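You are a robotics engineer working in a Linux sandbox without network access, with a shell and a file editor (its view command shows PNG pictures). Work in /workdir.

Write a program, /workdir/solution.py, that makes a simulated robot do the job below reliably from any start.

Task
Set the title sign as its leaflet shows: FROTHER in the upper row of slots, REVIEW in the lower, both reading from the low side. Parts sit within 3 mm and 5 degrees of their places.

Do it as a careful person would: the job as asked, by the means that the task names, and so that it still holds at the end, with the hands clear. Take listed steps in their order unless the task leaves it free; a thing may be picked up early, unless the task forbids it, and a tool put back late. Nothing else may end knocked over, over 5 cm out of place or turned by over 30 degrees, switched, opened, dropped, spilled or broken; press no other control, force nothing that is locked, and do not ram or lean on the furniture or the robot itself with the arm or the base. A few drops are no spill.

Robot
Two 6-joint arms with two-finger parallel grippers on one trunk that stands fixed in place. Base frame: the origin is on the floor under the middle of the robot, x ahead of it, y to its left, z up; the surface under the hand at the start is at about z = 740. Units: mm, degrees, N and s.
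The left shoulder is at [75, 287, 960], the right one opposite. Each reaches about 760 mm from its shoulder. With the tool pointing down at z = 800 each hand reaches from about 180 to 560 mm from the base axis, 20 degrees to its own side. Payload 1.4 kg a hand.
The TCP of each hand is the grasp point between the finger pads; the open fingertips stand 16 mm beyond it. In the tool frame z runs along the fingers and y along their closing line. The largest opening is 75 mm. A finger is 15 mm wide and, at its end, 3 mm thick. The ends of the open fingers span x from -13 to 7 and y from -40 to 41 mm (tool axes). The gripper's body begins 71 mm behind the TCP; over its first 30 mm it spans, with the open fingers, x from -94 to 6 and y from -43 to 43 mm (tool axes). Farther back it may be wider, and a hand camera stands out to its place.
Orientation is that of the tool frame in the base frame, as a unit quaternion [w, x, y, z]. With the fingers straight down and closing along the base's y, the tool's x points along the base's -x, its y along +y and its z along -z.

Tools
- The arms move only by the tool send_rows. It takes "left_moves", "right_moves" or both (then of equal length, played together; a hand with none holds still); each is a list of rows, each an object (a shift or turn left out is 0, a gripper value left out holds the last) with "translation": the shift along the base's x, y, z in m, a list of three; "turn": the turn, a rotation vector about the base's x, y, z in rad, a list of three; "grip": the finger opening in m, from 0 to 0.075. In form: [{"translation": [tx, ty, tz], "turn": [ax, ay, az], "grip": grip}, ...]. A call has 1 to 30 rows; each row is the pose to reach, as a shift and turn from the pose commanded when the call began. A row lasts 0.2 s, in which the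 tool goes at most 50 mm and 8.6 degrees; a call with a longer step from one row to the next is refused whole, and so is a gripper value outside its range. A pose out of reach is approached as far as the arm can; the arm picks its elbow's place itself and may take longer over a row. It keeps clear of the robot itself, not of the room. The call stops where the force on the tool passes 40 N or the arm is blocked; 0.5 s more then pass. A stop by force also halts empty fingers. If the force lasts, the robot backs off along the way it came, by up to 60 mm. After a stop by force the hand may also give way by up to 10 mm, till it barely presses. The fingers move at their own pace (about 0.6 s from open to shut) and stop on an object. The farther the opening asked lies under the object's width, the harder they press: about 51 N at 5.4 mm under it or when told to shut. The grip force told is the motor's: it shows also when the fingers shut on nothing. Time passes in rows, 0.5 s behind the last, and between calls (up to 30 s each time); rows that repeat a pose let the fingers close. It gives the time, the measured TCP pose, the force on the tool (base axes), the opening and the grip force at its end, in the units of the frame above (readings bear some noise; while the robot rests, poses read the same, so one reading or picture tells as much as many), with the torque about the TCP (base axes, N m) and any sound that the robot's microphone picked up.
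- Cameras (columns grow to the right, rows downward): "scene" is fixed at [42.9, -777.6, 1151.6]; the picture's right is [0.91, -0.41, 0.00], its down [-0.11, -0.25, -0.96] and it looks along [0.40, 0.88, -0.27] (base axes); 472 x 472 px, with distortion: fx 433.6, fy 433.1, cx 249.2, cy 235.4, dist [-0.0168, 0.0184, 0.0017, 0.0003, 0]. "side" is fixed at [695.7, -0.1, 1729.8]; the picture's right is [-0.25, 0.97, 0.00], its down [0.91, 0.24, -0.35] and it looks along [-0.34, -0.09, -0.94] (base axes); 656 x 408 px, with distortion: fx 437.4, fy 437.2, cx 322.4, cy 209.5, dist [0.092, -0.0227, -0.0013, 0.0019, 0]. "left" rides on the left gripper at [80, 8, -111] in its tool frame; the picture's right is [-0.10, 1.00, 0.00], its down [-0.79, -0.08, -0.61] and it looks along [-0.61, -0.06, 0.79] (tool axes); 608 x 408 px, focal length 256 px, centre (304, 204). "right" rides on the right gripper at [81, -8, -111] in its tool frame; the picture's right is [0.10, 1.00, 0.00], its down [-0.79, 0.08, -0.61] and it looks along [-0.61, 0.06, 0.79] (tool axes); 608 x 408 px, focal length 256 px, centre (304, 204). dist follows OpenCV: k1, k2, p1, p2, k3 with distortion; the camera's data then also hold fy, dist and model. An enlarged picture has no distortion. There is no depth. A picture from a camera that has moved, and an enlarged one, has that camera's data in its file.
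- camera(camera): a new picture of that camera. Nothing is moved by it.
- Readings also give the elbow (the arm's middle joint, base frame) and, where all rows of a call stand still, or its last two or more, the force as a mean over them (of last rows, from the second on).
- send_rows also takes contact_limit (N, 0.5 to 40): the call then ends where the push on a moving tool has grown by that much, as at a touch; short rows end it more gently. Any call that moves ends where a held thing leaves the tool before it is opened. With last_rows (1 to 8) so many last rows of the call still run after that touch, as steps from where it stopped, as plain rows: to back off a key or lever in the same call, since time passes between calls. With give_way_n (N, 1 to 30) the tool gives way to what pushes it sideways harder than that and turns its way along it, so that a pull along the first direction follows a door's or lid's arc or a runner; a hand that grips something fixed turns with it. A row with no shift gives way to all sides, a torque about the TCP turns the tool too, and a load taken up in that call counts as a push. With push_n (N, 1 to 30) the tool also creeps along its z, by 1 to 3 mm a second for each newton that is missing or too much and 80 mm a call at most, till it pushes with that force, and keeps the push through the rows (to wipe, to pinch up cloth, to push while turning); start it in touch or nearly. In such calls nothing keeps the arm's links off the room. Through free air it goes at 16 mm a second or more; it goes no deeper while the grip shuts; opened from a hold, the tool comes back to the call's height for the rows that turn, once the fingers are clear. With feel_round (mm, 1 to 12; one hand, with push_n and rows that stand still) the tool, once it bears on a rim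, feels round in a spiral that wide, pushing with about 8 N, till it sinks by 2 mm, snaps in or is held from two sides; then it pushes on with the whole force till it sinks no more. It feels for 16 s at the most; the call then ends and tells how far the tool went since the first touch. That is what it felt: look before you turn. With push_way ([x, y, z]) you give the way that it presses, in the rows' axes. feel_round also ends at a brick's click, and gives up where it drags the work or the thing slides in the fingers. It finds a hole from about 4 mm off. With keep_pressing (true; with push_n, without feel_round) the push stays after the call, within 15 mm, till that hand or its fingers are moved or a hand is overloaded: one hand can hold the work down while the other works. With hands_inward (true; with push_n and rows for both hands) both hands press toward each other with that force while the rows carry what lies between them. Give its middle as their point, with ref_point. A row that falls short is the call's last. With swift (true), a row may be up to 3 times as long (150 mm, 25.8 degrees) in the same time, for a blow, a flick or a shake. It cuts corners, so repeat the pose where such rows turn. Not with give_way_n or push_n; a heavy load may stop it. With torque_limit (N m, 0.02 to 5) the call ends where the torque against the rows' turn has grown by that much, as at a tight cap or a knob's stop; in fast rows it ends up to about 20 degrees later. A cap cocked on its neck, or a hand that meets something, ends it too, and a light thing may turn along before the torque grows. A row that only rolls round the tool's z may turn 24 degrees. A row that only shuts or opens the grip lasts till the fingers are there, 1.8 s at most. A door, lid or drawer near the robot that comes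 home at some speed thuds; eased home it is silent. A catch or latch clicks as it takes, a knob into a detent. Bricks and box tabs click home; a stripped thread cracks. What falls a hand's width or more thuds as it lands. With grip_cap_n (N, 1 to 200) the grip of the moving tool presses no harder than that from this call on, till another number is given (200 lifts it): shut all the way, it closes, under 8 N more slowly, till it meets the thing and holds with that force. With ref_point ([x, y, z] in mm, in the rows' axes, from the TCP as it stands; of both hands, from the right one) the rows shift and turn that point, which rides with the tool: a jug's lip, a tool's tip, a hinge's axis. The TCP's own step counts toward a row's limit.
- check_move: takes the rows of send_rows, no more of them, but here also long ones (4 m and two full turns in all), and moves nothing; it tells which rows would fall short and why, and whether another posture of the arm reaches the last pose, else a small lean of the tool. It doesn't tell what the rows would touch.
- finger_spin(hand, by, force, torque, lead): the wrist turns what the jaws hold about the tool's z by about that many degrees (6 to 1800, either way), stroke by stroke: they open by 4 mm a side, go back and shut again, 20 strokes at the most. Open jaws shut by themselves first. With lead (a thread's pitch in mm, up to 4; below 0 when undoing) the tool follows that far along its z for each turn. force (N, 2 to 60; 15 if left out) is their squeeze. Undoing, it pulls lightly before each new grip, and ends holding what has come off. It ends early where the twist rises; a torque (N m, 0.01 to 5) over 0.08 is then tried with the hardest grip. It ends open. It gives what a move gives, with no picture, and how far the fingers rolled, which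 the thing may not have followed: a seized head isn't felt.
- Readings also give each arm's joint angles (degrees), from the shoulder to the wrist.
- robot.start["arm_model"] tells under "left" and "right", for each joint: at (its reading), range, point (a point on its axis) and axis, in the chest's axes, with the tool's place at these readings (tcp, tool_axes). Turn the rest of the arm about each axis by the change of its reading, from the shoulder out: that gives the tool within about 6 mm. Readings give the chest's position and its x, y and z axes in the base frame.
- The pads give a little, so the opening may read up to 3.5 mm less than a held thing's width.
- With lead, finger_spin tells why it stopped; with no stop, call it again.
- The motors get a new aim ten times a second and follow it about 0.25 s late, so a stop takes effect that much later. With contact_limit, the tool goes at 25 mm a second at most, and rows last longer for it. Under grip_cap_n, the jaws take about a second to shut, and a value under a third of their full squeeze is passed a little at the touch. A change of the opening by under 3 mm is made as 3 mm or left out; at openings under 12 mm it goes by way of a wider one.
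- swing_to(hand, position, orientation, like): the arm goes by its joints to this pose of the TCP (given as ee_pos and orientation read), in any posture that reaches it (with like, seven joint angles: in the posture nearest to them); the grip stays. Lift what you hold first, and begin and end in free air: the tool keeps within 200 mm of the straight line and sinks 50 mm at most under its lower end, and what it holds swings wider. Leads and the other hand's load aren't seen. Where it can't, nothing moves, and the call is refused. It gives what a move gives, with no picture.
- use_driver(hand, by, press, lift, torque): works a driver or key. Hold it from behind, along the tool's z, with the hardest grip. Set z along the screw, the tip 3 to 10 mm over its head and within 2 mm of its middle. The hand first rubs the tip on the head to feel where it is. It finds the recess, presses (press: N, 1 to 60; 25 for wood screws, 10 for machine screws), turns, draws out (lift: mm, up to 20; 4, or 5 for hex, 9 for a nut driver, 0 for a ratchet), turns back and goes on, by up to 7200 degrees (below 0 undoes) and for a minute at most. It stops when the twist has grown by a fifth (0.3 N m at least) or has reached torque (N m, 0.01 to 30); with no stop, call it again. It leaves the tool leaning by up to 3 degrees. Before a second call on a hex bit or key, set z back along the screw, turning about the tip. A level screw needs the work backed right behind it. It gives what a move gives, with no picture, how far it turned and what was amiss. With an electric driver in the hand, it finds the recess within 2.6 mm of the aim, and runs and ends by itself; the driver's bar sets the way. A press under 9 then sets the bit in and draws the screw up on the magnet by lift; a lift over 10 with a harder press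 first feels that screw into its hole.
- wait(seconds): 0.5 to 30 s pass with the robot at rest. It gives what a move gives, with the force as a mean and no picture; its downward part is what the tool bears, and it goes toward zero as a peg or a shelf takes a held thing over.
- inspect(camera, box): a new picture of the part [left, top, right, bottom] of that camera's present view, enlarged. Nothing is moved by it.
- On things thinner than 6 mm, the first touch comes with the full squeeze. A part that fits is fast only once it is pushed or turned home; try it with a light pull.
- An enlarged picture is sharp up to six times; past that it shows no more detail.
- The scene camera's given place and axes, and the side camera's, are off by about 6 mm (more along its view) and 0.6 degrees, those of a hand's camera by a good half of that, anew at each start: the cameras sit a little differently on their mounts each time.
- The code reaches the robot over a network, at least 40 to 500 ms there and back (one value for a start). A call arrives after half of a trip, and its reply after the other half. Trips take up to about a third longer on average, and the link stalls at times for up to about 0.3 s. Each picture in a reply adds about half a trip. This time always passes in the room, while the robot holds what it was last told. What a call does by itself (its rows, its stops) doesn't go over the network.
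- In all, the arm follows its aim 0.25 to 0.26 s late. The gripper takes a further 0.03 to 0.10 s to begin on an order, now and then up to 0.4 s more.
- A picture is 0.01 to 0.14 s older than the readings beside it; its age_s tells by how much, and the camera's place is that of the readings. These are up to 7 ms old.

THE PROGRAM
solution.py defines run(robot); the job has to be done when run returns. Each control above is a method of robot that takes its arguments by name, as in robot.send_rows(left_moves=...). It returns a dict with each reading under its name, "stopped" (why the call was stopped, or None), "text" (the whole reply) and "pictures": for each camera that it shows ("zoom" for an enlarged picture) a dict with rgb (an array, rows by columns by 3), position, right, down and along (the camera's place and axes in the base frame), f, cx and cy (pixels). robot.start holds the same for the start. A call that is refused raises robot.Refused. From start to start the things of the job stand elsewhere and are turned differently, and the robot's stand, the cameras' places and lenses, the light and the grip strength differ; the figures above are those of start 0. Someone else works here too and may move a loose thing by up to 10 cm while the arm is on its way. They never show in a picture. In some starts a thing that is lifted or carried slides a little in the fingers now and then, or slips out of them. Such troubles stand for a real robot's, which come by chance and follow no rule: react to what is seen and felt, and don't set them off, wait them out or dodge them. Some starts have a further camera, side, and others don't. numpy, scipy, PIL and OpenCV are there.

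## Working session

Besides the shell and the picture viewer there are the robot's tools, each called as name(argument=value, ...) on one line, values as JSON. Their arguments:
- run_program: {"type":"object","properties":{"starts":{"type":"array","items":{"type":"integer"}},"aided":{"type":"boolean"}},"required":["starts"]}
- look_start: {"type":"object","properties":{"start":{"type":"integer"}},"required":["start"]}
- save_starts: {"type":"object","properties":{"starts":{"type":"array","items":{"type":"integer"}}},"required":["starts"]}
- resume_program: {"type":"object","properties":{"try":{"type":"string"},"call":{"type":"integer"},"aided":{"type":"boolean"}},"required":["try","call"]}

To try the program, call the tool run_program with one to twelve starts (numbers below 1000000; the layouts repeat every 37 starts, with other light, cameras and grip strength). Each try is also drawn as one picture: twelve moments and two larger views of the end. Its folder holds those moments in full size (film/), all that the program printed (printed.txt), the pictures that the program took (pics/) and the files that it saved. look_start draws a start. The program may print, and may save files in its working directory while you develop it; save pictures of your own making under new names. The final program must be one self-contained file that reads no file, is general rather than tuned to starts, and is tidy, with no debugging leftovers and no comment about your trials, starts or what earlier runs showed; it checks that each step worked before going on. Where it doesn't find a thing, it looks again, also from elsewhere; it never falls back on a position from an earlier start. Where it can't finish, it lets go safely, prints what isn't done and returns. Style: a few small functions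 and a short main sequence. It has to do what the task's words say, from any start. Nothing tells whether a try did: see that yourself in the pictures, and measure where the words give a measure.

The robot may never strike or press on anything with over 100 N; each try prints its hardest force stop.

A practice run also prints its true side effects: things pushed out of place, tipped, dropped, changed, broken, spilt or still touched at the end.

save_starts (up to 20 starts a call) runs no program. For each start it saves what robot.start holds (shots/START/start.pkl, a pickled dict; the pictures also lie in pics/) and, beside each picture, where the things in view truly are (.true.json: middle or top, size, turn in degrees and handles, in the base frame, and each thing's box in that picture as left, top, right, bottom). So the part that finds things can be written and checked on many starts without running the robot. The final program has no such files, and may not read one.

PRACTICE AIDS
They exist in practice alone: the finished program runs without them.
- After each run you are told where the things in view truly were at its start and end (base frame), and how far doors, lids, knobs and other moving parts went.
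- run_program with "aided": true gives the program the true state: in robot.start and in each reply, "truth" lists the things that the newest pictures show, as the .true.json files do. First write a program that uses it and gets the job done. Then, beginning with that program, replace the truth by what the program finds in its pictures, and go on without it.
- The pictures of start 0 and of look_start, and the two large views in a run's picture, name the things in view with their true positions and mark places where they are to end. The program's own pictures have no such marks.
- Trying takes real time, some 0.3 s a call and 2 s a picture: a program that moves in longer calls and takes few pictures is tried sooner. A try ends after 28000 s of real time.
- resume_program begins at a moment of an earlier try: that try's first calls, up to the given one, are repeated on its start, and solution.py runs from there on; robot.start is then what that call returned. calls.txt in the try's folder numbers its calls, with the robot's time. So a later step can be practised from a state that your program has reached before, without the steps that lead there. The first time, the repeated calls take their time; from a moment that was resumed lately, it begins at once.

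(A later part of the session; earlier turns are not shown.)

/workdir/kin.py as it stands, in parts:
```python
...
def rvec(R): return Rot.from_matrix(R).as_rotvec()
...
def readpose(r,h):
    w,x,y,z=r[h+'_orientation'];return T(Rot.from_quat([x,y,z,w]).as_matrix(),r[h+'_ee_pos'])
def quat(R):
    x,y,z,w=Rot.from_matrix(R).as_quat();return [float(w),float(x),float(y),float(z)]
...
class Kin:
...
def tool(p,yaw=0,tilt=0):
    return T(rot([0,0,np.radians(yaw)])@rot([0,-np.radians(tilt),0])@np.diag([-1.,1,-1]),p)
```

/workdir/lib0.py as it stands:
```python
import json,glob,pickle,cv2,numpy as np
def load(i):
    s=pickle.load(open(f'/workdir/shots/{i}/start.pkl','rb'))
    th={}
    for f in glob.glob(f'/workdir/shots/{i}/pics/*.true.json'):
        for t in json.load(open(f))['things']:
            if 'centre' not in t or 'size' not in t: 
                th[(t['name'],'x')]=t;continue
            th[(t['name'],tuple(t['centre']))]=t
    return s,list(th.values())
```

run_program(starts=[0])

```text
start 0: the program ran to its end; ended at 48 s after 47 calls; force stops 0; side effects: none; picture: runs/004_start0/film.png
truly, at the start (base frame, mm): stepped sign base middle [559.0, -8.0, 781.0], turned -89.0 degrees; f letter block middle [434.0, 145.0, 771.0], turned -93.0 degrees; r letter block middle [331.0, 81.0, 771.0], turned 94.0 degrees; o letter block middle [299.0, 147.0, 771.0], turned 64.0 degrees; t letter block middle [375.0, 94.0, 771.0], turned -52.0 degrees; h letter block middle [357.0, 163.0, 771.0], turned -173.0 degrees; e letter block middle [327.0, -99.0, 771.0], turned 112.0 degrees; r letter block middle [456.0, -162.0, 771.0], turned 173.0 degrees; r letter block middle [420.0, -112.0, 771.0], turned -25.0 degrees; e letter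 block middle [357.0, -23.0, 771.0], turned -70.0 degrees; v letter block middle [423.0, -35.0, 771.0], turned -64.0 degrees; i letter block middle [367.0, -179.0, 771.0], turned -158.0 degrees; e letter block middle [471.0, 54.0, 771.0], turned 60.0 degrees; w letter block middle [246.0, -87.0, 771.0], turned -41.0 degrees; l letter block middle [280.0, -180.0, 771.0], turned -71.0 degrees; p letter block middle [280.0, 45.0, 771.0], turned -75.0 degrees
truly, at the end (base frame, mm): stepped sign base middle [559.0, -8.0, 781.0], turned -89.0 degrees; f letter block middle [434.0, 145.0, 771.0], turned -93.0 degrees; r letter block middle [331.0, 81.0, 771.0], turned 94.0 degrees; o letter block middle [299.0, 147.0, 771.0], turned 64.0 degrees; t letter block middle [375.0, 94.0, 771.0], turned -52.0 degrees; h letter block middle [357.0, 163.0, 771.0], turned -173.0 degrees; e letter block middle [327.0, -99.0, 771.0], turned 112.0 degrees; r letter block middle [456.0, -162.0, 771.0], turned 173.0 degrees; r letter block middle [420.0, -112.0, 771.0], turned -25.0 degrees; e letter block middle [357.0, -23.0, 771.0], turned -70.0 degrees; v letter block middle [423.0, -35.0, 771.0], turned -64.0 degrees; i letter block middle [367.0, -179.0, 771.0], turned -158.0 degrees; e letter block middle [471.0, 54.0, 771.0], turned 60.0 degrees; w letter block middle [246.0, -87.0, 771.0], turned -41.0 degrees; l letter block middle [280.0, -180.0, 771.0], turned -71.0 degrees; p letter block middle [280.0, 45.0, 771.0], turned -75.0 degrees
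e cmd [ 412. -150.  934.] dp [-0.7  1.8 -2.5] dr [-0.23  0.46  0.  ] dq [ 0.25  0.53 -0.16  0.13  0.    0.25] F [1.8, 0.9, 0.6] fk [-0.07 -0.13 -0.16] 0.0
0.5s 38.5 [] None cmd [ 412. -152.  934.] dp [-1.   1.6 -3.6] dr [-0.23  0.57  0.  ] dq [ 0.3   0.61 -0.16  0.14  0.    0.2 ] F [1.1, 1.3, 0.6] fk [0.   0.33 0.4 ] 0.0
0.6s 39.4 [] None cmd [ 412. -154.  934.] dp [-0.4  1.5 -3.1] dr [-0.23  0.57  0.  ] dq [ 0.26  0.8  -0.35  0.25  0.    0.16] F [2.2, 0.6, 0.1] fk [-0.21  0.21 -0.46] 0.0
1.0s 41.2 [] None cmd [ 560. -150.  950.] dp [-4.6  1.1  3.4] dr [ 0.14  0.2  -0.08] dq [ 0.25 -0.91  0.57  0.48 -0.01  0.46] F [-2.1, -0.3, -0.4] fk [0.26 0.22 0.62] 0.0
1.0s 42.6 [] None cmd [ 620. -150.  930.] dp [-5.2  0.8  1.9] dr [0.11 0.38 0.04] dq [ 0.17 -1.14  1.33  0.14 -0.21  0.22] F [-2.8, 0.0, -0.2] fk [-0.03  0.19  0.3 ] 0.0
0.6s 43.5 [] None cmd [ 620. -150.  910.] dp [-0.6  1.8  9.7] dr [ 0.58 -0.86  0.09] dq [ 0.17 -1.14  0.24  0.02 -0.11  0.22] F [0.7, 0.0, 0.7] fk [-0.08  0.31 -0.19] 0.0
0.6s 44.5 [] None cmd [ 620. -150.  930.] dp [-1.8  0.7  1.6] dr [ 0.36 -0.24  0.01] dq [ 0.07 -0.84  1.13 -0.56 -0.21  0.22] F [-2.0, -1.0, -1.3] fk [-0.1   0.27  0.39] 0.0
0.6998376846313477 t: 45.7
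left_ee_pos: [260.1, 88.2, 1020.0]
left_orientation: [0.005, 0.001, 1.0, -0.003]
left_wrist_force: [-0.2, -1.3, -0.7]
left_torque: [0.0, 0.01, -0.01]
left_gripper_width: 74.9
left_grip_force: 0.0
left_joint angles: [41.0, 11.2, 0.0, 83.0, 85.1, 90.1, 40.9]
left_elbow: [114.0, 253.0, 1219.2]
right_ee_pos: [449.8, -100.1, 932.2]
right_orientation: [0.004, -0.641, 0.767, -0.001]
right_wrist_force: [1.1, 1.5, 0.8]
right_torque: [-0.04, -0.02, -0.01]
right_gripper_width: 74.9
right_grip_force: 0.0
right_joint angles: [31.4, 47.2, 0.0, 48.9, 83.4, 90.0, -48.3]
right_elbow: [241.8, -188.2, 1138.9]
chest position: [-0.1, -0.1, 960.0]
chest axes: [[1.0, 0.0, 0.0], [0.0, 1.0, 0.0], [0.0, 0.0, 1.0]]
0.6s 46.6 [] None cmd [ 450. -100.  930.] dp [-0.5  0.3  2. ] dr [ 0.21 -0.42 -0.23] dq [ 0.04 -0.73  0.86 -0.52  0.    0.24] F [-2.2, -0.3, -0.1] fk [-0.26 -0.27 -0.25] 0.0
0.8s 47.6 [] None cmd [ 450. -100.  930.] dp [-0.5  0.3  2. ] dr [ 0.21 -0.42 -0.23] dq [ 0.04 -0.73  0.86 -0.52  0.    0.24] F [-1.5, -1.2, -0.9] fk [-0.26 -0.27 -0.25] 0.0
right hand would fall short: row 1 (row 1: joint 4 at its end (1 is at the shoulder); short by 285.0 mm and 0.0 degrees; no clear posture reaches the last pose from here)
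0.4349994659423828 taken
0.48369407653808594 taken
0.5162804126739502 taken
```

```bash
cd /workdir; ls runs; cat runs/*start0/printed.txt | cut -c1-260
```

```text
003_start8
004_start0
0.9s 1.6 [] None cmd [ 400. -150.  950.] dp [-2.   0.1  0.3] dr [ 0.34 -0.34  0.11] dq [ 0.06 -0.97  1.3  -0.83 -0.2  -0.04] F [-3.3, -1.3, -1.4] fk [0.06 0.13 0.31] 0.0
t: 1.6
left_ee_pos: [260.1, 88.2, 1020.0]
left_orientation: [0.005, 0.001, 1.0, -0.003]
left_wrist_force: [-0.3, 0.0, -0.4]
left_torque: [0.01, -0.02, 0.0]
left_gripper_width: 74.9
left_grip_force: 0.1
left_joint angles: [41.1, 11.2, 0.0, 82.9, 85.1, 90.2, 40.9]
left_elbow: [114.0, 253.0, 1219.2]
right_ee_pos: [398.0, -149.9, 950.3]
right_orientation: [0.003, -0.001, 1.0, 0.003]
right_wrist_force: [-3.3, -1.3, -1.4]
right_torque: [-0.02, -0.02, -0.02]
right_gripper_width: 74.9
right_grip_force: 0.0
right_joint angles: [21.4, 31.1, 0.0, 71.5, 76.9, 89.8, 21.3]
right_elbow: [206.1, -243.0, 1186.0]
right joints allow a turn about the tool's z of: [100.0, -140.0]
chest position: [-0.1, -0.1, 960.0]
chest axes: [[1.0, 0.0, 0.0], [0.0, 1.0, 0.0], [0.0, 0.0, 1.0]]
0.7s 2.8 [] None cmd [ 450. -150.  950.] dp [-0.5  1.6  1.8] dr [ 0.34 -0.34  0.11] dq [ 0.13 -0.49  0.4  -0.31 -0.1   0.03] F [-5.1, -1.9, -1.4] fk [ 0.1  -0.42 -0.02] 0.0
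0.7s 3.9 [] None cmd [ 400. -150.  950.] dp [ 1.4 -1.3 -3.5] dr [-0.11  0.57  0.23] dq [-0.34  0.83 -0.4   0.17 -0.2  -0.44] F [2.8, 0.4, 0.1] fk [-0.03 -0.27  0.07] 0.0
0.7s 5.1 [] None cmd [ 400. -100.  950.] dp [ 1.5 -0.6  0.3] dr [ 0.23 -0.34  0.11] dq [-0.12 -0.18  0.23 -0.45 -0.   -0.21] F [-3.0, -1.7, -2.3] fk [-0.18  0.23 -0.3 ] 0.0
0.9s 6.3 [] None cmd [ 400. -150.  950.] dp [ 0.2  2.1 -3.2] dr [-0.23  0.46 -0.11] dq [ 0.26  0.73 -0.4   0.17  0.    0.36] F [2.2, 1.2, 0.0] fk [-0.17 -0.02  0.32] 0.0
0.7s 7.5 [] None cmd [ 400. -150.  900.] dp [-0.2  1.9  1.4] dr [ 0.11 -0.34  0.  ] dq [ 0.26 -0.23 -0.06 -0.01  0.    0.26] F [0.9, 1.2, 0.9] fk [0.05 0.04 0.23] 0.0
0.7s 8.6 [] None cmd [ 400. -150.  950.] dp [-1.5  1.  -7.3] dr [-0.46  0.8   0.  ] dq [ 0.26  0.73  0.7  -0.43  0.    0.16] F [-0.8, 0.1, -1.6] fk [-0.37  0.18 -0.03] 0.0
t: 12.2
left_ee_pos: [260.1, 88.2, 1020.0]
left_orientation: [0.005, 0.001, 1.0, -0.003]
left_wrist_force: [0.4, 0.0, 0.8]
left_mean force: [-0.1, 0.05, 0.05]
left_torque: [0.02, 0.0, -0.04]
left_gripper_width: 74.9
left_grip_force: 0.0
left_joint angles: [41.1, 11.2, 0.0, 82.9, 85.1, 90.2, 40.9]
left_elbow: [114.0, 253.0, 1219.2]
right_ee_pos: [398.8, -149.0, 942.9]
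right_orientation: [-0.007, 0.0, 1.0, -0.002]
right_wrist_force: [-0.3, -0.1, -0.3]
right_mean force: [-0.2, -0.02, -0.76]
right_torque: [0.01, -0.01, -0.05]
right_gripper_width: 74.9
right_grip_force: 0.0
right_joint angles: [21.5, 32.8, 0.0, 70.9, 77.2, 90.0, 21.5]
right_elbow: [212.1, -240.1, 1181.9]
chest position: [-0.1, -0.1, 960.0]
chest axes: [[1.0, 0.0, 0.0], [0.0, 1.0, 0.0], [0.0, 0.0, 1.0]]
0.7s 13.2 [] None cmd [ 402. -150.  950.] dp [-1.8  1.3 -5.1] dr [-0.23  0.46  0.  ] dq [ 0.26  0.24  0.86 -0.6   0.    0.26] F [-1.1, 1.2, -1.3] fk [0.12 0.05 0.02] 0.0
0.6s 14.2 [] None cmd [ 404. -150.  950.] dp [-1.5  1.8 -2.1] dr [0.   0.   0.11] dq [ 0.26 -0.25  0.84 -0.58  0.    0.26] F [-1.2, 0.0, -1.0] fk [-0.02 -0.38  0.18] 0.0
0.6s 15.1 [] None cmd [ 406. -150.  950.] dp [-1.7  0.9 -0.5] dr [ 0.11 -0.34  0.  ] dq [ 0.26 -0.65  1.12 -0.67  0.    0.16] F [-2.8, -1.3, -0.9] fk [-0.46  0.19 -0.05] 0.0
0.6s 16.1 [] None cmd [ 408. -150.  950.] dp [-1.   1.4  1.9] dr [ 0.23 -0.57  0.  ] dq [ 0.26 -0.85  0.81 -0.66  0.    0.16] F [-1.5, -0.4, -0.6] fk [ 0.01  0.14 -0.03] 0.0
0.6s 17.1 [] None cmd [ 410. -150.  950.] dp [-1.3  0.9  1.7] dr [ 0.23 -0.46  0.11] dq [ 0.25 -0.86  1.02 -0.66  0.    0.15] F [-1.9, -0.6, -1.2] fk [-0.44  0.34 -0.53] 0.0
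0.6s 18.0 [] None cmd [ 412. -150.  950.] dp [-1.2  1.2  1.5] dr [ 0.23 -0.46  0.  ] dq [ 0.25 -0.67  0.74 -0.57  0.    0.15] F [-1.9, 0.2, -0.6] fk [ 0.14  0.28 -0.38] 0.0
0.7s 19.0 [] None cmd [ 412. -148.  950.] dp [-1.1  0.4  1.2] dr [ 0.23 -0.46  0.11] dq [ 0.1  -0.87  0.96 -0.59  0.   -0.  ] F [-1.7, -0.8, -1.0] fk [-0.25 -0.24  0.36] 0.0
0.6s 20.0 [] None cmd [ 412. -146.  950.] dp [-0.7 -0.7  1.3] dr [ 0.23 -0.46  0.23] dq [-0.06 -0.87  0.98 -0.61  0.   -0.25] F [-1.9, 0.1, -0.2] fk [-0.23 -0.26  0.18] 0.0
0.6s 20.9 [] None cmd [ 412. -144.  950.] dp [ 0.  -1.8  1.8] dr [ 0.23 -0.46  0.11] dq [-0.21 -0.77  0.81 -0.53  0.   -0.31] F [-1.9, -1.5, -1.4] fk [-0.19  0.   -0.23] 0.0
0.6s 21.9 [] None cmd [ 412. -142.  950.] dp [ 0.2 -1.9  1.9] dr [ 0.23 -0.46  0.11] dq [-0.26 -0.78  0.74 -0.56  0.   -0.36] F [-1.3, -0.8, -0.9] fk [ 0.11 -0.11 -0.04] 0.0
0.6s 22.9 [] None cmd [ 412. -140.  950.] dp [-0.2 -2.   1.9] dr [ 0.23 -0.46  0.11] dq [-0.21 -0.99  0.98 -0.59  0.   -0.3 ] F [-1.8, -1.5, -1.1] fk [-0.34  0.06  0.4 ] 0.0
0.6s 23.9 [] None cmd [ 412. -138.  950.] dp [ 0.  -2.   2.3] dr [ 0.23 -0.57  0.11] dq [-0.25 -0.8   0.73 -0.52  0.   -0.35] F [-1.3, -0.5, -0.7] fk [ 0.24 -0.02 -0.19] 0.0
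0.7s 24.9 [] None cmd [ 412. -138.  948.] dp [ 0.2 -1.9  4.2] dr [ 0.23 -0.57  0.11] dq [-0.25 -0.87  0.21 -0.04  0.   -0.35] F [-1.2, -1.5, -0.5] fk [ 0.06 -0.12  0.55] 0.0
0.5s 25.8 [] None cmd [ 412. -138.  946.] dp [ 0.5 -1.7  5.8] dr [ 0.23 -0.57  0.11] dq [-0.25 -0.74 -0.3   0.33  0.   -0.35] F [-0.9, -0.6, -0.9] fk [ 0.13 -0.17  0.24] 0.0
0.6s 26.8 [] None cmd [ 412. -138.  944.] dp [ 0.3 -1.2  5.7] dr [ 0.23 -0.57  0.11] dq [-0.15 -0.71 -0.2   0.3   0.   -0.25] F [-0.3, -1.9, 0.7] fk [-0.18 -0.07 -0.23] 0.0
0.6s 27.8 [] None cmd [ 412. -138.  942.] dp [ 0.7 -0.8  6. ] dr [ 0.34 -0.69  0.11] dq [-0.15 -0.69 -0.39  0.37  0.   -0.25] F [0.5, -0.4, 0.7] fk [-0.12 -0.28  0.09] 0.0
0.6s 28.7 [] None cmd [ 412. -138.  940.] dp [ 0.6 -0.7  4.6] dr [ 0.23 -0.57  0.11] dq [-0.05 -0.57 -0.17  0.14  0.   -0.25] F [-0.4, 0.0, -0.2] fk [-0.18  0.28 -0.23] 0.0
0.6s 29.7 [] None cmd [ 412. -138.  938.] dp [ 0.5 -0.6  4.6] dr [ 0.23 -0.46  0.11] dq [-0.15 -0.56 -0.15  0.2   0.   -0.25] F [1.2, -0.4, 0.4] fk [-0.12 -0.56 -0.36] 0.0
0.7s 30.7 [] None cmd [ 412. -138.  936.] dp [ 0.3 -0.8  3.8] dr [ 0.23 -0.46  0.11] dq [-0.05 -0.55 -0.01  0.06  0.   -0.25] F [0.6, 1.0, 0.6] fk [-0.13  0.28 -0.2 ] 0.0
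0.6s 31.7 [] None cmd [ 412. -138.  934.] dp [ 1.1 -0.4  5.3] dr [ 0.23 -0.57  0.11] dq [-0.05 -0.54 -0.38  0.22  0.   -0.25] F [0.1, 0.4, 0.5] fk [-0.15  0.2  -0.28] 0.0
0.6s 32.6 [] None cmd [ 412. -140.  934.] dp [0.3 0.5 2.8] dr [ 0.11 -0.46  0.  ] dq [ 0.09 -0.34 -0.1   0.04  0.   -0.  ] F [0.6, 0.1, 0.5] fk [-0.2   0.22 -0.22] 0.0
0.5s 33.6 [] None cmd [ 412. -142.  934.] dp [0.4 1.5 2.8] dr [ 0.11 -0.34  0.  ] dq [ 0.14 -0.14 -0.42  0.16  0.    0.14] F [0.9, 0.8, 0.8] fk [ 0.26 -0.08 -0.22] 0.0
0.6s 34.6 [] None cmd [ 412. -144.  934.] dp [-0.4  2.5  0.4] dr [ 0.   -0.11  0.11] dq [ 0.39  0.06 -0.15  0.09  0.    0.29] F [1.2, 1.4, -0.2] fk [-0.48  0.22 -0.18] 0.0
0.5s 35.5 [] None cmd [ 412. -146.  934.] dp [-0.6  1.9 -0.9] dr [-0.11  0.11  0.11] dq [ 0.24  0.15 -0.05  0.1  -0.    0.25] F [2.1, 0.7, -0.3] fk [-0.32 -0.31  0.21] 0.0
0.6s 36.5 [] None cmd [ 412. -148.  934.] dp [-0.9  2.  -1.8] dr [-0.11  0.34  0.  ] dq [ 0.3   0.34 -0.16  0.12 -0.    0.3 ] F [1.3, 0.4, 0.7] fk [0.13 0.05 0.31] 0.0
0.5s 37.5 [] None cmd [ 412. -150.  934.] dp [-0.7  1.8 -2.5] dr [-0.23  0.46  0.  ] dq [ 0.25  0.53 -0.16  0.13  0.    0.25] F [1.8, 0.9, 0.6] fk [-0.07 -0.13 -0.16] 0.0
0.5s 38.5 [] None cmd [ 412. -152.  934.] dp [-1.   1.6 -3.6] dr [-0.23  0.57  0.  ] dq [ 0.3   0.61 -0.16  0.14  0.    0.2 ] F [1.1, 1.3, 0.6] fk [0.   0.33 0.4 ] 0.0
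0.6s 39.4 [] None cmd [ 412. -154.  934.] dp [-0.4  1.5 -3.1] dr [-0.23  0.57  0.  ] dq [ 0.26  0.8  -0.35  0.25  0.    0.16] F [2.2, 0.6, 0.1] fk [-0.21  0.21 -0.46] 0.0
1.0s 41.2 [] None cmd [ 560. -150.  950.] dp [-4.6  1.1  3.4] dr [ 0.14  0.2  -0.08] dq [ 0.25 -0.91  0.57  0.48 -0.01  0.46] F [-2.1, -0.3, -0.4] fk [0.26 0.22 0.62] 0.0
1.0s 42.6 [] None cmd [ 620. -150.  930.] dp [-5.2  0.8  1.9] dr [0.11 0.38 0.04] dq [ 0.17 -1.14  1.33  0.14 -0.21  0.22] F [-2.8, 0.0, -0.2] fk [-0.03  0.19  0.3 ] 0.0
0.6s 43.5 [] None cmd [ 620. -150.  910.] dp [-0.6  1.8  9.7] dr [ 0.58 -0.86  0.09] dq [ 0.17 -1.14  0.24  0.02 -0.11  0.22] F [0.7, 0.0, 0.7] fk [-0.08  0.31 -0.19] 0.0
0.6s 44.5 [] None cmd [ 620. -150.  930.] dp [-1.8  0.7  1.6] dr [ 0.36 -0.24  0.01] dq [ 0.07 -0.84  1.13 -0.56 -0.21  0.22] F [-2.0, -1.0, -1.3] fk [-0.1   0.27  0.39] 0.0
0.6998376846313477 t: 45.7
left_ee_pos: [260.1, 88.2, 1020.0]
left_orientation: [0.005, 0.001, 1.0, -0.003]
left_wrist_force: [-0.2, -1.3, -0.7]
left_torque: [0.0, 0.01, -0.01]
left_gripper_width: 74.9
left_grip_force: 0.0
left_joint angles: [41.0, 11.2, 0.0, 83.0, 85.1, 90.1, 40.9]
left_elbow: [114.0, 253.0, 1219.2]
right_ee_pos: [449.8, -100.1, 932.2]
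right_orientation: [0.004, -0.641, 0.767, -0.001]
right_wrist_force: [1.1, 1.5, 0.8]
right_torque: [-0.04, -0.02, -0.01]
right_gripper_width: 74.9
right_grip_force: 0.0
right_joint angles: [31.4, 47.2, 0.0, 48.9, 83.4, 90.0, -48.3]
right_elbow: [241.8, -188.2, 1138.9]
chest position: [-0.1, -0.1, 960.0]
chest axes: [[1.0, 0.0, 0.0], [0.0, 1.0, 0.0], [0.0, 0.0, 1.0]]
0.6s 46.6 [] None cmd [ 450. -100.  930.] dp [-0.5  0.3  2. ] dr [ 0.21 -0.42 -0.23] dq [ 0.04 -0.73  0.86 -0.52  0.    0.24] F [-2.2, -0.3, -0.1] fk [-0.26 -0.27 -0.25] 0.0
0.8s 47.6 [] None cmd [ 450. -100.  930.] dp [-0.5  0.3  2. ] dr [ 0.21 -0.42 -0.23] dq [ 0.04 -0.73  0.86 -0.52  0.    0.24] F [-1.5, -1.2, -0.9] fk [-0.26 -0.27 -0.25] 0.0
right hand would fall short: row 1 (row 1: joint 4 at its end (1 is at the shoulder); short by 285.0 mm and 0.0 degrees; no clear posture reaches the last pose from here)
0.4349994659423828 taken
0.48369407653808594 taken
0.5162804126739502 taken
```

```bash
cd /workdir; cat > dev.py <<'E'
import pickle,time
from kin import *
np.set_printoptions(precision=2,suppress=True,linewidth=200)
class A:
    def __init__(s,robot,h):
        s.robot=robot;s.h=h;s.K=Kin(robot.start,h);s.cmd=readpose(robot.start,h);s.r=robot.start
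    def go(s,G,hold=0,step=30,grip=None,**kw):
        d=G[:3,3]-s.cmd[:3,3];w=rvec(G[:3,:3]@s.cmd[:3,:3].T)
        n=int(max(1,np.ceil(np.linalg.norm(d)/step),np.ceil(np.degrees(np.linalg.norm(w))/7)))
        rows=[dict(translation=list(d*min(1,(i+1)/n)/1000),turn=list(w*min(1,(i+1)/n))) for i in range(n+hold)]
        if grip is not None:
            for x in rows:x['grip']=grip/1000
        s.r=s.robot.send_rows(**{s.h+'_moves':rows},**kw);s.cmd=G
        return s.r
    def swing(s,G):
        s.r=s.robot.swing_to(hand=s.h,position=list(G[:3,3]),orientation=quat(G[:3,:3]));s.cmd=G
    def show(s,tag=''):
        r=s.r;h=s.h;print(tag,r['stopped'],r[h+'_ee_pos'],r[h+'_wrist_force'],r[h+'_gripper_width'],r[h+'_grip_force'])
E
cat > solution.py <<'E'
import sys
sys.path.insert(0,'/workdir')
from dev import *
def run(robot):
    a=A(robot,'right');out=[]
    def pics(boxes):
        for c,b in boxes:
            out.append((robot.inspect(camera=c,box=b) if b else robot.camera(camera=c),a.r))
    a.go(tool([560,-340,930],0,30),grip=0,hold=2)
    pics([('right',None)])
    a.go(tool([585,-330,790],0,30));a.show()
    for i in range(10):
        a.go(tool([585,-330+10*(i+1),790],0,30),step=5);a.show()
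    a.go(tool([585,-270,790],0,30))
    a.go(tool([585,-270,930],0,30))
    pickle.dump(out,open('z.pkl','wb'))
E
```

```text
(no output)
```

run_program(starts=[2])

```text
start 2: the program ran to its end; ended at 18 s after 15 calls; force stops 0; side effects: none; picture: runs/005_start2/film.png
truly, at the start (base frame, mm): stepped sign base middle [596.0, -142.0, 781.0], turned 92.0 degrees; f letter block middle [480.0, -198.0, 771.0], turned 106.0 degrees; r letter block middle [257.0, 50.0, 771.0], turned -168.0 degrees; o letter block middle [430.0, -185.0, 771.0], turned -156.0 degrees; t letter block middle [365.0, -299.0, 771.0], turned -47.0 degrees; h letter block middle [423.0, -71.0, 771.0], turned -5.0 degrees; e letter block middle [360.0, 39.0, 771.0], turned -177.0 degrees; r letter block middle [510.0, -53.0, 771.0], turned 122.0 degrees; r letter block middle [431.0, -6.0, 771.0], turned 3.0 degrees; e letter block middle [321.0, -155.0, 771.0], turned -36.0 degrees; v letter block middle [493.0, -101.0, 771.0], turned -173.0 degrees; i letter block middle [444.0, -321.0, 771.0], turned -162.0 degrees; e letter block middle [374.0, -216.0, 771.0], turned -92.0 degrees; w letter block middle [448.0, 60.0, 771.0], turned 33.0 degrees; p letter block middle [280.0, -5.0, 771.0], turned -75.0 degrees; l letter block middle [280.0, -230.0, 771.0], turned -71.0 degrees
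truly, at the end (base frame, mm): stepped sign base middle [599.0, -97.0, 781.0], turned 91.0 degrees; f letter block middle [480.0, -198.0, 771.0], turned 106.0 degrees; r letter block middle [257.0, 50.0, 771.0], turned -168.0 degrees; o letter block middle [430.0, -185.0, 771.0], turned -156.0 degrees; t letter block middle [365.0, -299.0, 771.0], turned -47.0 degrees; h letter block middle [423.0, -71.0, 771.0], turned -5.0 degrees; e letter block middle [360.0, 39.0, 771.0], turned -177.0 degrees; r letter block middle [510.0, -53.0, 771.0], turned 122.0 degrees; r letter block middle [431.0, -6.0, 771.0], turned 3.0 degrees; e letter block middle [321.0, -155.0, 771.0], turned -36.0 degrees; v letter block middle [493.0, -101.0, 771.0], turned -173.0 degrees; i letter block middle [444.0, -321.0, 771.0], turned -162.0 degrees; e letter block middle [374.0, -216.0, 771.0], turned -92.0 degrees; w letter block middle [448.0, 60.0, 771.0], turned 33.0 degrees; address label middle [505.0, -410.0, 815.0], turned -90.0 degrees; label feeder middle [531.0, -410.0, 777.0], turned -90.0 degrees
 None [588.3, -331.9, 796.1] [-1.6, 0.1, 1.5] 0.0 40.6
 None [587.0, -321.5, 794.0] [1.0, 0.1, 0.6] 0.0 40.3
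 None [586.1, -314.9, 792.7] [0.3, -1.3, 1.4] 0.0 41.1
 None [586.3, -314.8, 793.0] [0.1, -2.8, 3.5] 0.0 40.2
 None [586.2, -314.9, 793.3] [-1.2, -4.4, 2.2] 0.0 40.2
 None [586.0, -315.1, 794.0] [-2.1, -6.6, 4.2] 0.0 40.5
 None [585.8, -315.1, 794.5] [-1.5, -8.6, 3.8] 0.0 40.5
 None [586.4, -292.1, 795.4] [0.3, -5.2, 0.9] 0.0 39.8
 None [586.4, -289.7, 795.9] [-3.3, -7.8, 2.4] 0.0 40.2
 None [587.2, -285.7, 797.9] [-2.8, -7.7, 4.0] 0.0 40.1
 None [588.0, -266.7, 800.4] [-3.8, -6.7, 2.3] 0.0 40.1
```

```bash
cd /workdir; cat > plot.py <<'E'
from lib0 import *
ims=[]
for i in range(26):
    s,th=load(i);im=np.full((290,360,3),255,np.uint8)
    P=lambda x,y:(int((260-y)/2),int((760-x)/2))
    for x in range(200,800,100): cv2.line(im,P(x,300),P(x,-500),(225,225,225))
    for y in range(-400,300,100): cv2.line(im,P(0,y),P(800,y),(225,225,225) if y else (150,150,150))
    for sy in (300,-300): cv2.circle(im,P(60,sy),531//2,(255,200,150))
    for t in th:
        if 'size' not in t or not('letter' in t['name'] or 'sign base' in t['name']):continue
        a=np.radians(t['yaw']);u=np.array([np.cos(a),np.sin(a)]);v=np.array([-u[1],u[0]]);c=np.array(t['centre'][:2]);w,d=np.array(t['size'][:2])/2
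        cv2.polylines(im,[np.array([P(*(c+u*w*a+v*d*b)) for a,b in[(1,1),(1,-1),(-1,-1),(-1,1)]])],1,(0,0,0))
        if 'base' in t['name']: cv2.fillPoly(im,[np.array([P(*(c+u*w*a+v*d*b)) for a,b in[(1,1),(1,0),(-1,0),(-1,1)]])],(90,90,90))
        else: cv2.putText(im,t['name'][0].upper(),P(*(c+[5,-15])),0,0.35,(0,0,255))
    cv2.putText(im,str(i),(5,20),0,0.7,(0,0,255),2);cv2.rectangle(im,(0,0),(359,289),(0,0,0));ims.append(im)
ims=[x for i,x in enumerate(ims) if i!=24]
cv2.imwrite('v/a.png',np.vstack([np.hstack(ims[j*5:j*5+5]) for j in range(5)]))
E
python3 plot.py
```

```text
(no output)
```

View /workdir/v/a.png

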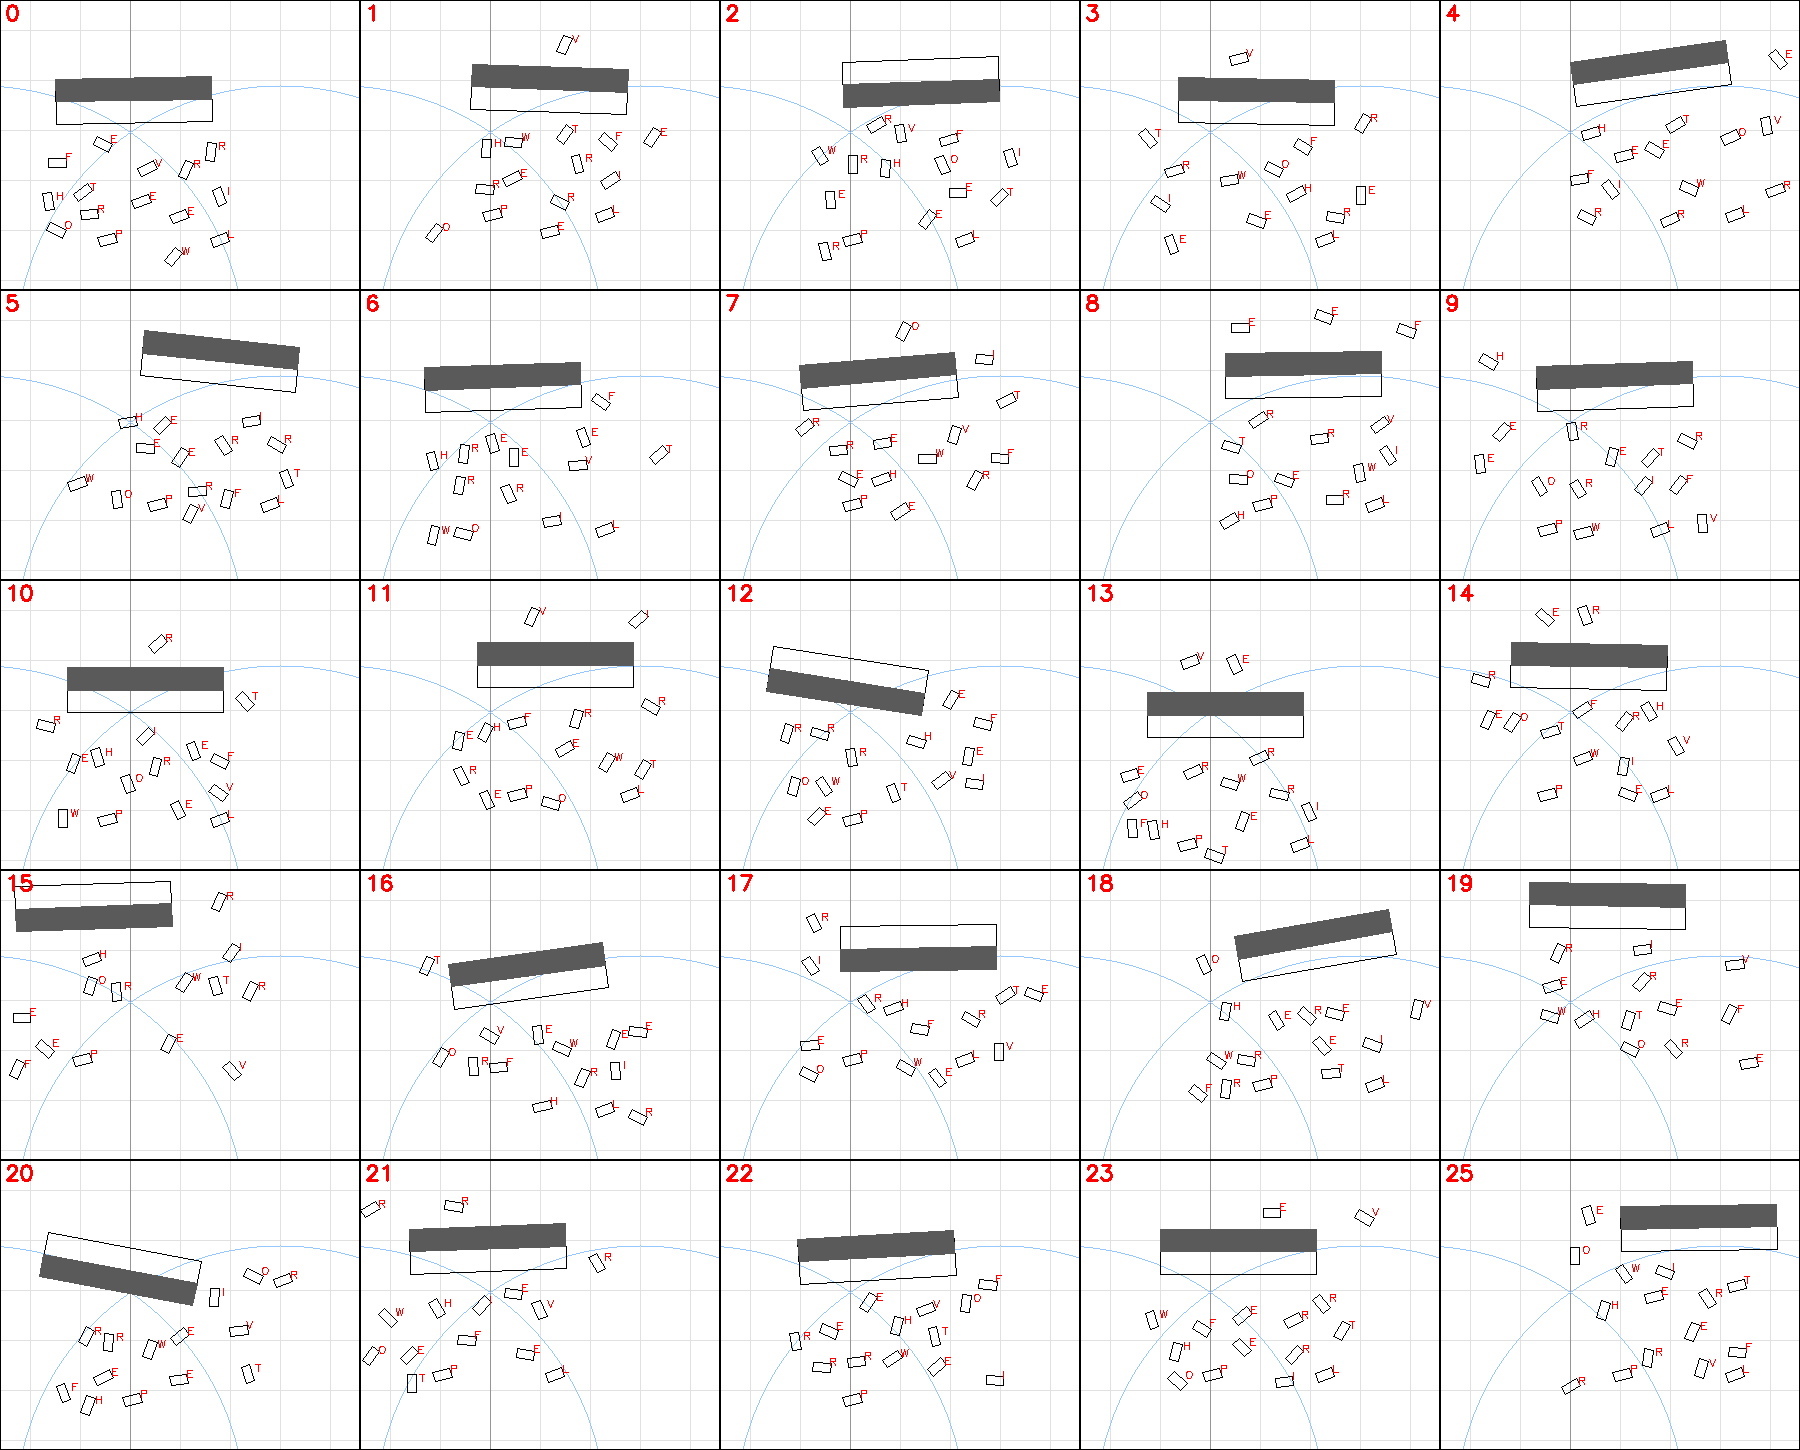

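```bash
cd /workdir; cat > solution.py <<'E'
import sys
sys.path.insert(0,'/workdir')
from dev import *
def proj(c,p):
    d=np.array(p)-c['position'];z=d@c['along'];return np.array([c['cx']+c['f']*(d@c['right'])/z,c['cy']+c['f']*(d@c['down'])/z])
def run(robot):
    out=[];arms={h:A(robot,h) for h in('left','right')};th=robot.start['truth']
    base=[t for t in th if 'sign base' in t['name']][0];bc=np.array(base['centre'])
    def zoom(c,p,half,tag,r=None):
        cam=robot.start['pictures'][c];u=proj(cam,p);H,W=cam['rgb'].shape[:2]
        u=np.clip(u,half,[W-half,H-half]);b=[int(x) for x in(*(u-half),*(u+half))]
        out.append(dict(tag=tag,cam=c,pic=robot.inspect(camera=c,box=b)['pictures']['zoom'],r=r))
    park={h:tool([260,s*430,1020]) for h,s in(('left',1),('right',-1))}
    for h,a in arms.items(): a.go(park[h],step=45)
    for t in th:
        if 'letter' in t['name']: zoom('scene',t['centre'],40,t)
    for dy in(-110,0,110): zoom('scene',bc+[0,dy,0],45,base);zoom('side',bc+[0,dy,0],36,base)
    rng=np.random.default_rng(1)
    for h,a in arms.items():
        n=0
        while n<16:
            yaw=rng.uniform(-70,70);tilt=rng.uniform(0,55);G=tool([0,0,0],yaw,tilt)
            G[:3,:3]=G[:3,:3]@rot([np.radians(rng.uniform(-12,12)),0,0])
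            look=G[:3,:3]@np.array([-0.25,0,0.97]);aim=bc+[0,rng.uniform(-90,90),20]
            G[:3,3]=aim-look*rng.uniform(110,240)-G[:3,:3]@[80,0,-111]+[0,0,30]
            G[2,3]=max(G[2,3],880)
            q,e=a.K.ik(G)
            if e>0.1 or q[2]<0.25 or (q-a.K.rng[:,0]).min()<0.1 or (a.K.rng[:,1]-q).min()<0.1:continue
            a.go(G,step=45);n+=1
            out.append(dict(tag='hand',cam=h,pic=robot.camera(camera=h)['pictures'][h],r=a.r,cmd=G))
            out.append(dict(tag='handzoom',cam=h,pic=robot.inspect(camera=h,box=[152,10,456,214])['pictures']['zoom'],r=a.r,cmd=G))
        if h=='right':
            for yaw,g in((0,75),(45,30),(-50,30),(-50,12),(90,30)):
                G=tool([400,-200,900],yaw,0);a.go(G,grip=g,hold=4)
                zoom('scene',G[:3,3]+[0,0,60],75,'grip',a.r)
                out.append(dict(tag='fingers',cam=h,pic=robot.camera(camera=h)['pictures'][h],r=a.r,cmd=G))
        a.go(park[h],step=45)
    pickle.dump(dict(out=out,start=robot.start),open('z.pkl','wb'))
E
```

```text
(no output)
```

run_program(starts=[0,9,10], aided=true)

```text
start 0: the program ran to its end; ended at 106 s after 136 calls; force stops 0; side effects: none; picture: runs/006_start0/film.png
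truly, at the start (base frame, mm): stepped sign base middle [559.0, -8.0, 781.0], turned -89.0 degrees; f letter block middle [434.0, 145.0, 771.0], turned -93.0 degrees; r letter block middle [331.0, 81.0, 771.0], turned 94.0 degrees; o letter block middle [299.0, 147.0, 771.0], turned 64.0 degrees; t letter block middle [375.0, 94.0, 771.0], turned -52.0 degrees; h letter block middle [357.0, 163.0, 771.0], turned -173.0 degrees; e letter block middle [327.0, -99.0, 771.0], turned 112.0 degrees; r letter block middle [456.0, -162.0, 771.0], turned 173.0 degrees; r letter block middle [420.0, -112.0, 771.0], turned -25.0 degrees; e letter block middle [357.0, -23.0, 771.0], turned -70.0 degrees; v letter block middle [423.0, -35.0, 771.0], turned -64.0 degrees; i letter block middle [367.0, -179.0, 771.0], turned -158.0 degrees; e letter block middle [471.0, 54.0, 771.0], turned 60.0 degrees; w letter block middle [246.0, -87.0, 771.0], turned -41.0 degrees; l letter block middle [280.0, -180.0, 771.0], turned -71.0 degrees; p letter block middle [280.0, 45.0, 771.0], turned -75.0 degrees
truly, at the end (base frame, mm): stepped sign base middle [559.0, -8.0, 781.0], turned -89.0 degrees; f letter block middle [434.0, 145.0, 771.0], turned -93.0 degrees; r letter block middle [331.0, 81.0, 771.0], turned 94.0 degrees; o letter block middle [299.0, 147.0, 771.0], turned 64.0 degrees; t letter block middle [375.0, 94.0, 771.0], turned -52.0 degrees; h letter block middle [357.0, 163.0, 771.0], turned -173.0 degrees; e letter block middle [327.0, -99.0, 771.0], turned 112.0 degrees; r letter block middle [456.0, -162.0, 771.0], turned 173.0 degrees; r letter block middle [420.0, -112.0, 771.0], turned -25.0 degrees; e letter block middle [357.0, -23.0, 771.0], turned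 -70.0 degrees; v letter block middle [423.0, -35.0, 771.0], turned -64.0 degrees; i letter block middle [367.0, -179.0, 771.0], turned -158.0 degrees; e letter block middle [471.0, 54.0, 771.0], turned 60.0 degrees; w letter block middle [246.0, -87.0, 771.0], turned -41.0 degrees; capsule sleeve middle [345.0, -415.0, 760.0], turned 0.0 degrees; orange t-shirt middle [310.0, 495.0, 749.0], its own corners (two of the hem, then the upper outer ends) [[338.0, 510.0, 748.0], [416.0, 589.0, 755.0], [390.0, 270.0, 741.0], [411.0, 562.0, 748.0]], the middle of its top edge [434.0, 525.0, 742.0], 46% lying open

start 9: the program ran to its end; ended at 110 s after 136 calls; force stops 0; side effects: none; picture: runs/006_start9/film.png
truly, at the start (base frame, mm): stepped sign base middle [567.0, -90.0, 781.0], turned -88.0 degrees; f letter block middle [370.0, -217.0, 771.0], turned 144.0 degrees; r letter block middle [362.0, -16.0, 771.0], turned 33.0 degrees; o letter block middle [367.0, 61.0, 771.0], turned 31.0 degrees; t letter block middle [424.0, -161.0, 771.0], turned 137.0 degrees; h letter block middle [616.0, 163.0, 771.0], turned 61.0 degrees; e letter block middle [426.0, -84.0, 771.0], turned -13.0 degrees; r letter block middle [477.0, -5.0, 771.0], turned -171.0 degrees; r letter block middle [457.0, -235.0, 771.0], turned -118.0 degrees; e letter block middle [476.0, 136.0, 771.0], turned -44.0 degrees; v letter block middle [293.0, -265.0, 771.0], turned -178.0 degrees; i letter block middle [368.0, -147.0, 771.0], turned -41.0 degrees; e letter block middle [412.0, 180.0, 771.0], turned 8.0 degrees; w letter block middle [274.0, -27.0, 771.0], turned 105.0 degrees; l letter block middle [280.0, -180.0, 771.0], turned -71.0 degrees;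 p letter block middle [280.0, 45.0, 771.0], turned -75.0 degrees
truly, at the end (base frame, mm): stepped sign base middle [567.0, -90.0, 781.0], turned -88.0 degrees; f letter block middle [370.0, -217.0, 771.0], turned 144.0 degrees; r letter block middle [362.0, -16.0, 771.0], turned 33.0 degrees; o letter block middle [367.0, 61.0, 771.0], turned 31.0 degrees; t letter block middle [424.0, -161.0, 771.0], turned 137.0 degrees; h letter block middle [616.0, 163.0, 771.0], turned 61.0 degrees; e letter block middle [426.0, -84.0, 771.0], turned -13.0 degrees; r letter block middle [477.0, -5.0, 771.0], turned -171.0 degrees; r letter block middle [457.0, -235.0, 771.0], turned -118.0 degrees; e letter block middle [476.0, 136.0, 771.0], turned -44.0 degrees; v letter block middle [293.0, -265.0, 771.0], turned -178.0 degrees; i letter block middle [368.0, -147.0, 771.0], turned -41.0 degrees; e letter block middle [412.0, 180.0, 771.0], turned 8.0 degrees; w letter block middle [274.0, -27.0, 771.0], turned 105.0 degrees; capsule sleeve middle [345.0, -415.0, 760.0], turned 0.0 degrees; orange t-shirt middle [310.0, 495.0, 749.0], its own corners (two of the hem, then the upper outer ends) [[338.0, 510.0, 748.0], [416.0, 589.0, 755.0], [390.0, 270.0, 741.0], [411.0, 562.0, 748.0]], the middle of its top edge [434.0, 525.0, 742.0], 46% lying open

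start 10: the program ran to its end; ended at 139 s after 136 calls; force stops 0; side effects: none; picture: runs/006_start10/film.png
truly, at the start (base frame, mm): stepped sign base middle [540.0, -30.0, 781.0], turned -90.0 degrees; f letter block middle [397.0, -180.0, 771.0], turned 60.0 degrees; r letter block middle [468.0, 168.0, 771.0], turned 77.0 degrees; o letter block middle [352.0, 4.0, 771.0], turned 19.0 degrees; t letter block middle [517.0, -230.0, 771.0], turned 42.0 degrees; h letter block middle [405.0, 65.0, 771.0], turned 18.0 degrees; e letter block middle [393.0, 113.0, 771.0], turned 159.0 degrees; r letter block middle [632.0, -56.0, 771.0], turned 130.0 degrees; r letter block middle [386.0, -51.0, 771.0], turned 167.0 degrees; e letter block middle [300.0, -96.0, 771.0], turned -154.0 degrees; v letter block middle [334.0, -177.0, 771.0], turned 52.0 degrees; i letter block middle [447.0, -31.0, 771.0], turned 137.0 degrees; e letter block middle [418.0, -127.0, 771.0], turned 19.0 degrees; w letter block middle [283.0, 134.0, 771.0], turned -2.0 degrees; l letter block middle [280.0, -180.0, 771.0], turned -71.0 degrees; p letter block middle [280.0, 45.0, 771.0], turned -75.0 degrees
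truly, at the end (base frame, mm): stepped sign base middle [540.0, -30.0, 781.0], turned -90.0 degrees; f letter block middle [397.0, -180.0, 771.0], turned 60.0 degrees; r letter block middle [468.0, 168.0, 771.0], turned 77.0 degrees; o letter block middle [352.0, 4.0, 771.0], turned 19.0 degrees; t letter block middle [517.0, -230.0, 771.0], turned 42.0 degrees; h letter block middle [405.0, 65.0, 771.0], turned 18.0 degrees; e letter block middle [393.0, 113.0, 771.0], turned 159.0 degrees; r letter block middle [632.0, -56.0, 771.0], turned 130.0 degrees; r letter block middle [386.0, -51.0, 771.0], turned 167.0 degrees; e letter block middle [300.0, -96.0, 771.0], turned -154.0 degrees; v letter block middle [334.0, -177.0, 771.0], turned 52.0 degrees; i letter block middle [447.0, -31.0, 771.0], turned 137.0 degrees; e letter block middle [418.0, -127.0, 771.0], turned 19.0 degrees; w letter block middle [283.0, 134.0, 771.0], turned -2.0 degrees; capsule sleeve middle [345.0, -415.0, 760.0], turned 0.0 degrees; orange t-shirt middle [310.0, 495.0, 749.0], its own corners (two of the hem, then the upper outer ends) [[338.0, 510.0, 748.0], [416.0, 589.0, 755.0], [390.0, 270.0, 741.0], [411.0, 562.0, 748.0]], the middle of its top edge [434.0, 525.0, 742.0], 46% lying open
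```

```bash
cd /workdir; cat > t1.py <<'E'
import pickle,cv2,numpy as np
d=pickle.load(open('runs/006_start10/z.pkl','rb'))['out']
g=[o['pic']['rgb'][:,:,::-1] for o in d if o['tag']=='grip']
f=[o['pic']['rgb'][:,:,::-1] for o in d if o['tag']=='fingers']
gam=lambda x:(255*(x/255.)**0.55).astype(np.uint8)
cv2.imwrite('v/a.jpg',gam(np.vstack([np.hstack(g[:3]),np.hstack([g[3],g[4],cv2.copyMakeBorder(f[1][:,68:540],0,64,0,0,0)])])))
E
python3 t1.py; ls -la --time-style=full-iso runs/006*/z.pkl runs/006*/solution.py
```

```text
-rw-r--r-- 1 agent agent     2247 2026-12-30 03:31:49.261431392 +0000 runs/006_start0/solution.py
-rw-r--r-- 1 agent agent 72323670 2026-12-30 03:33:47.535997207 +0000 runs/006_start0/z.pkl
-rw-r--r-- 1 agent agent     2247 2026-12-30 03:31:49.363695438 +0000 runs/006_start10/solution.py
-rw-r--r-- 1 agent agent 72322343 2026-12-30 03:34:07.875996294 +0000 runs/006_start10/z.pkl
-rw-r--r-- 1 agent agent     2247 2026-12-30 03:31:47.231704712 +0000 runs/006_start9/solution.py
-rw-r--r-- 1 agent agent 72322146 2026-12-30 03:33:50.351997081 +0000 runs/006_start9/z.pkl
```

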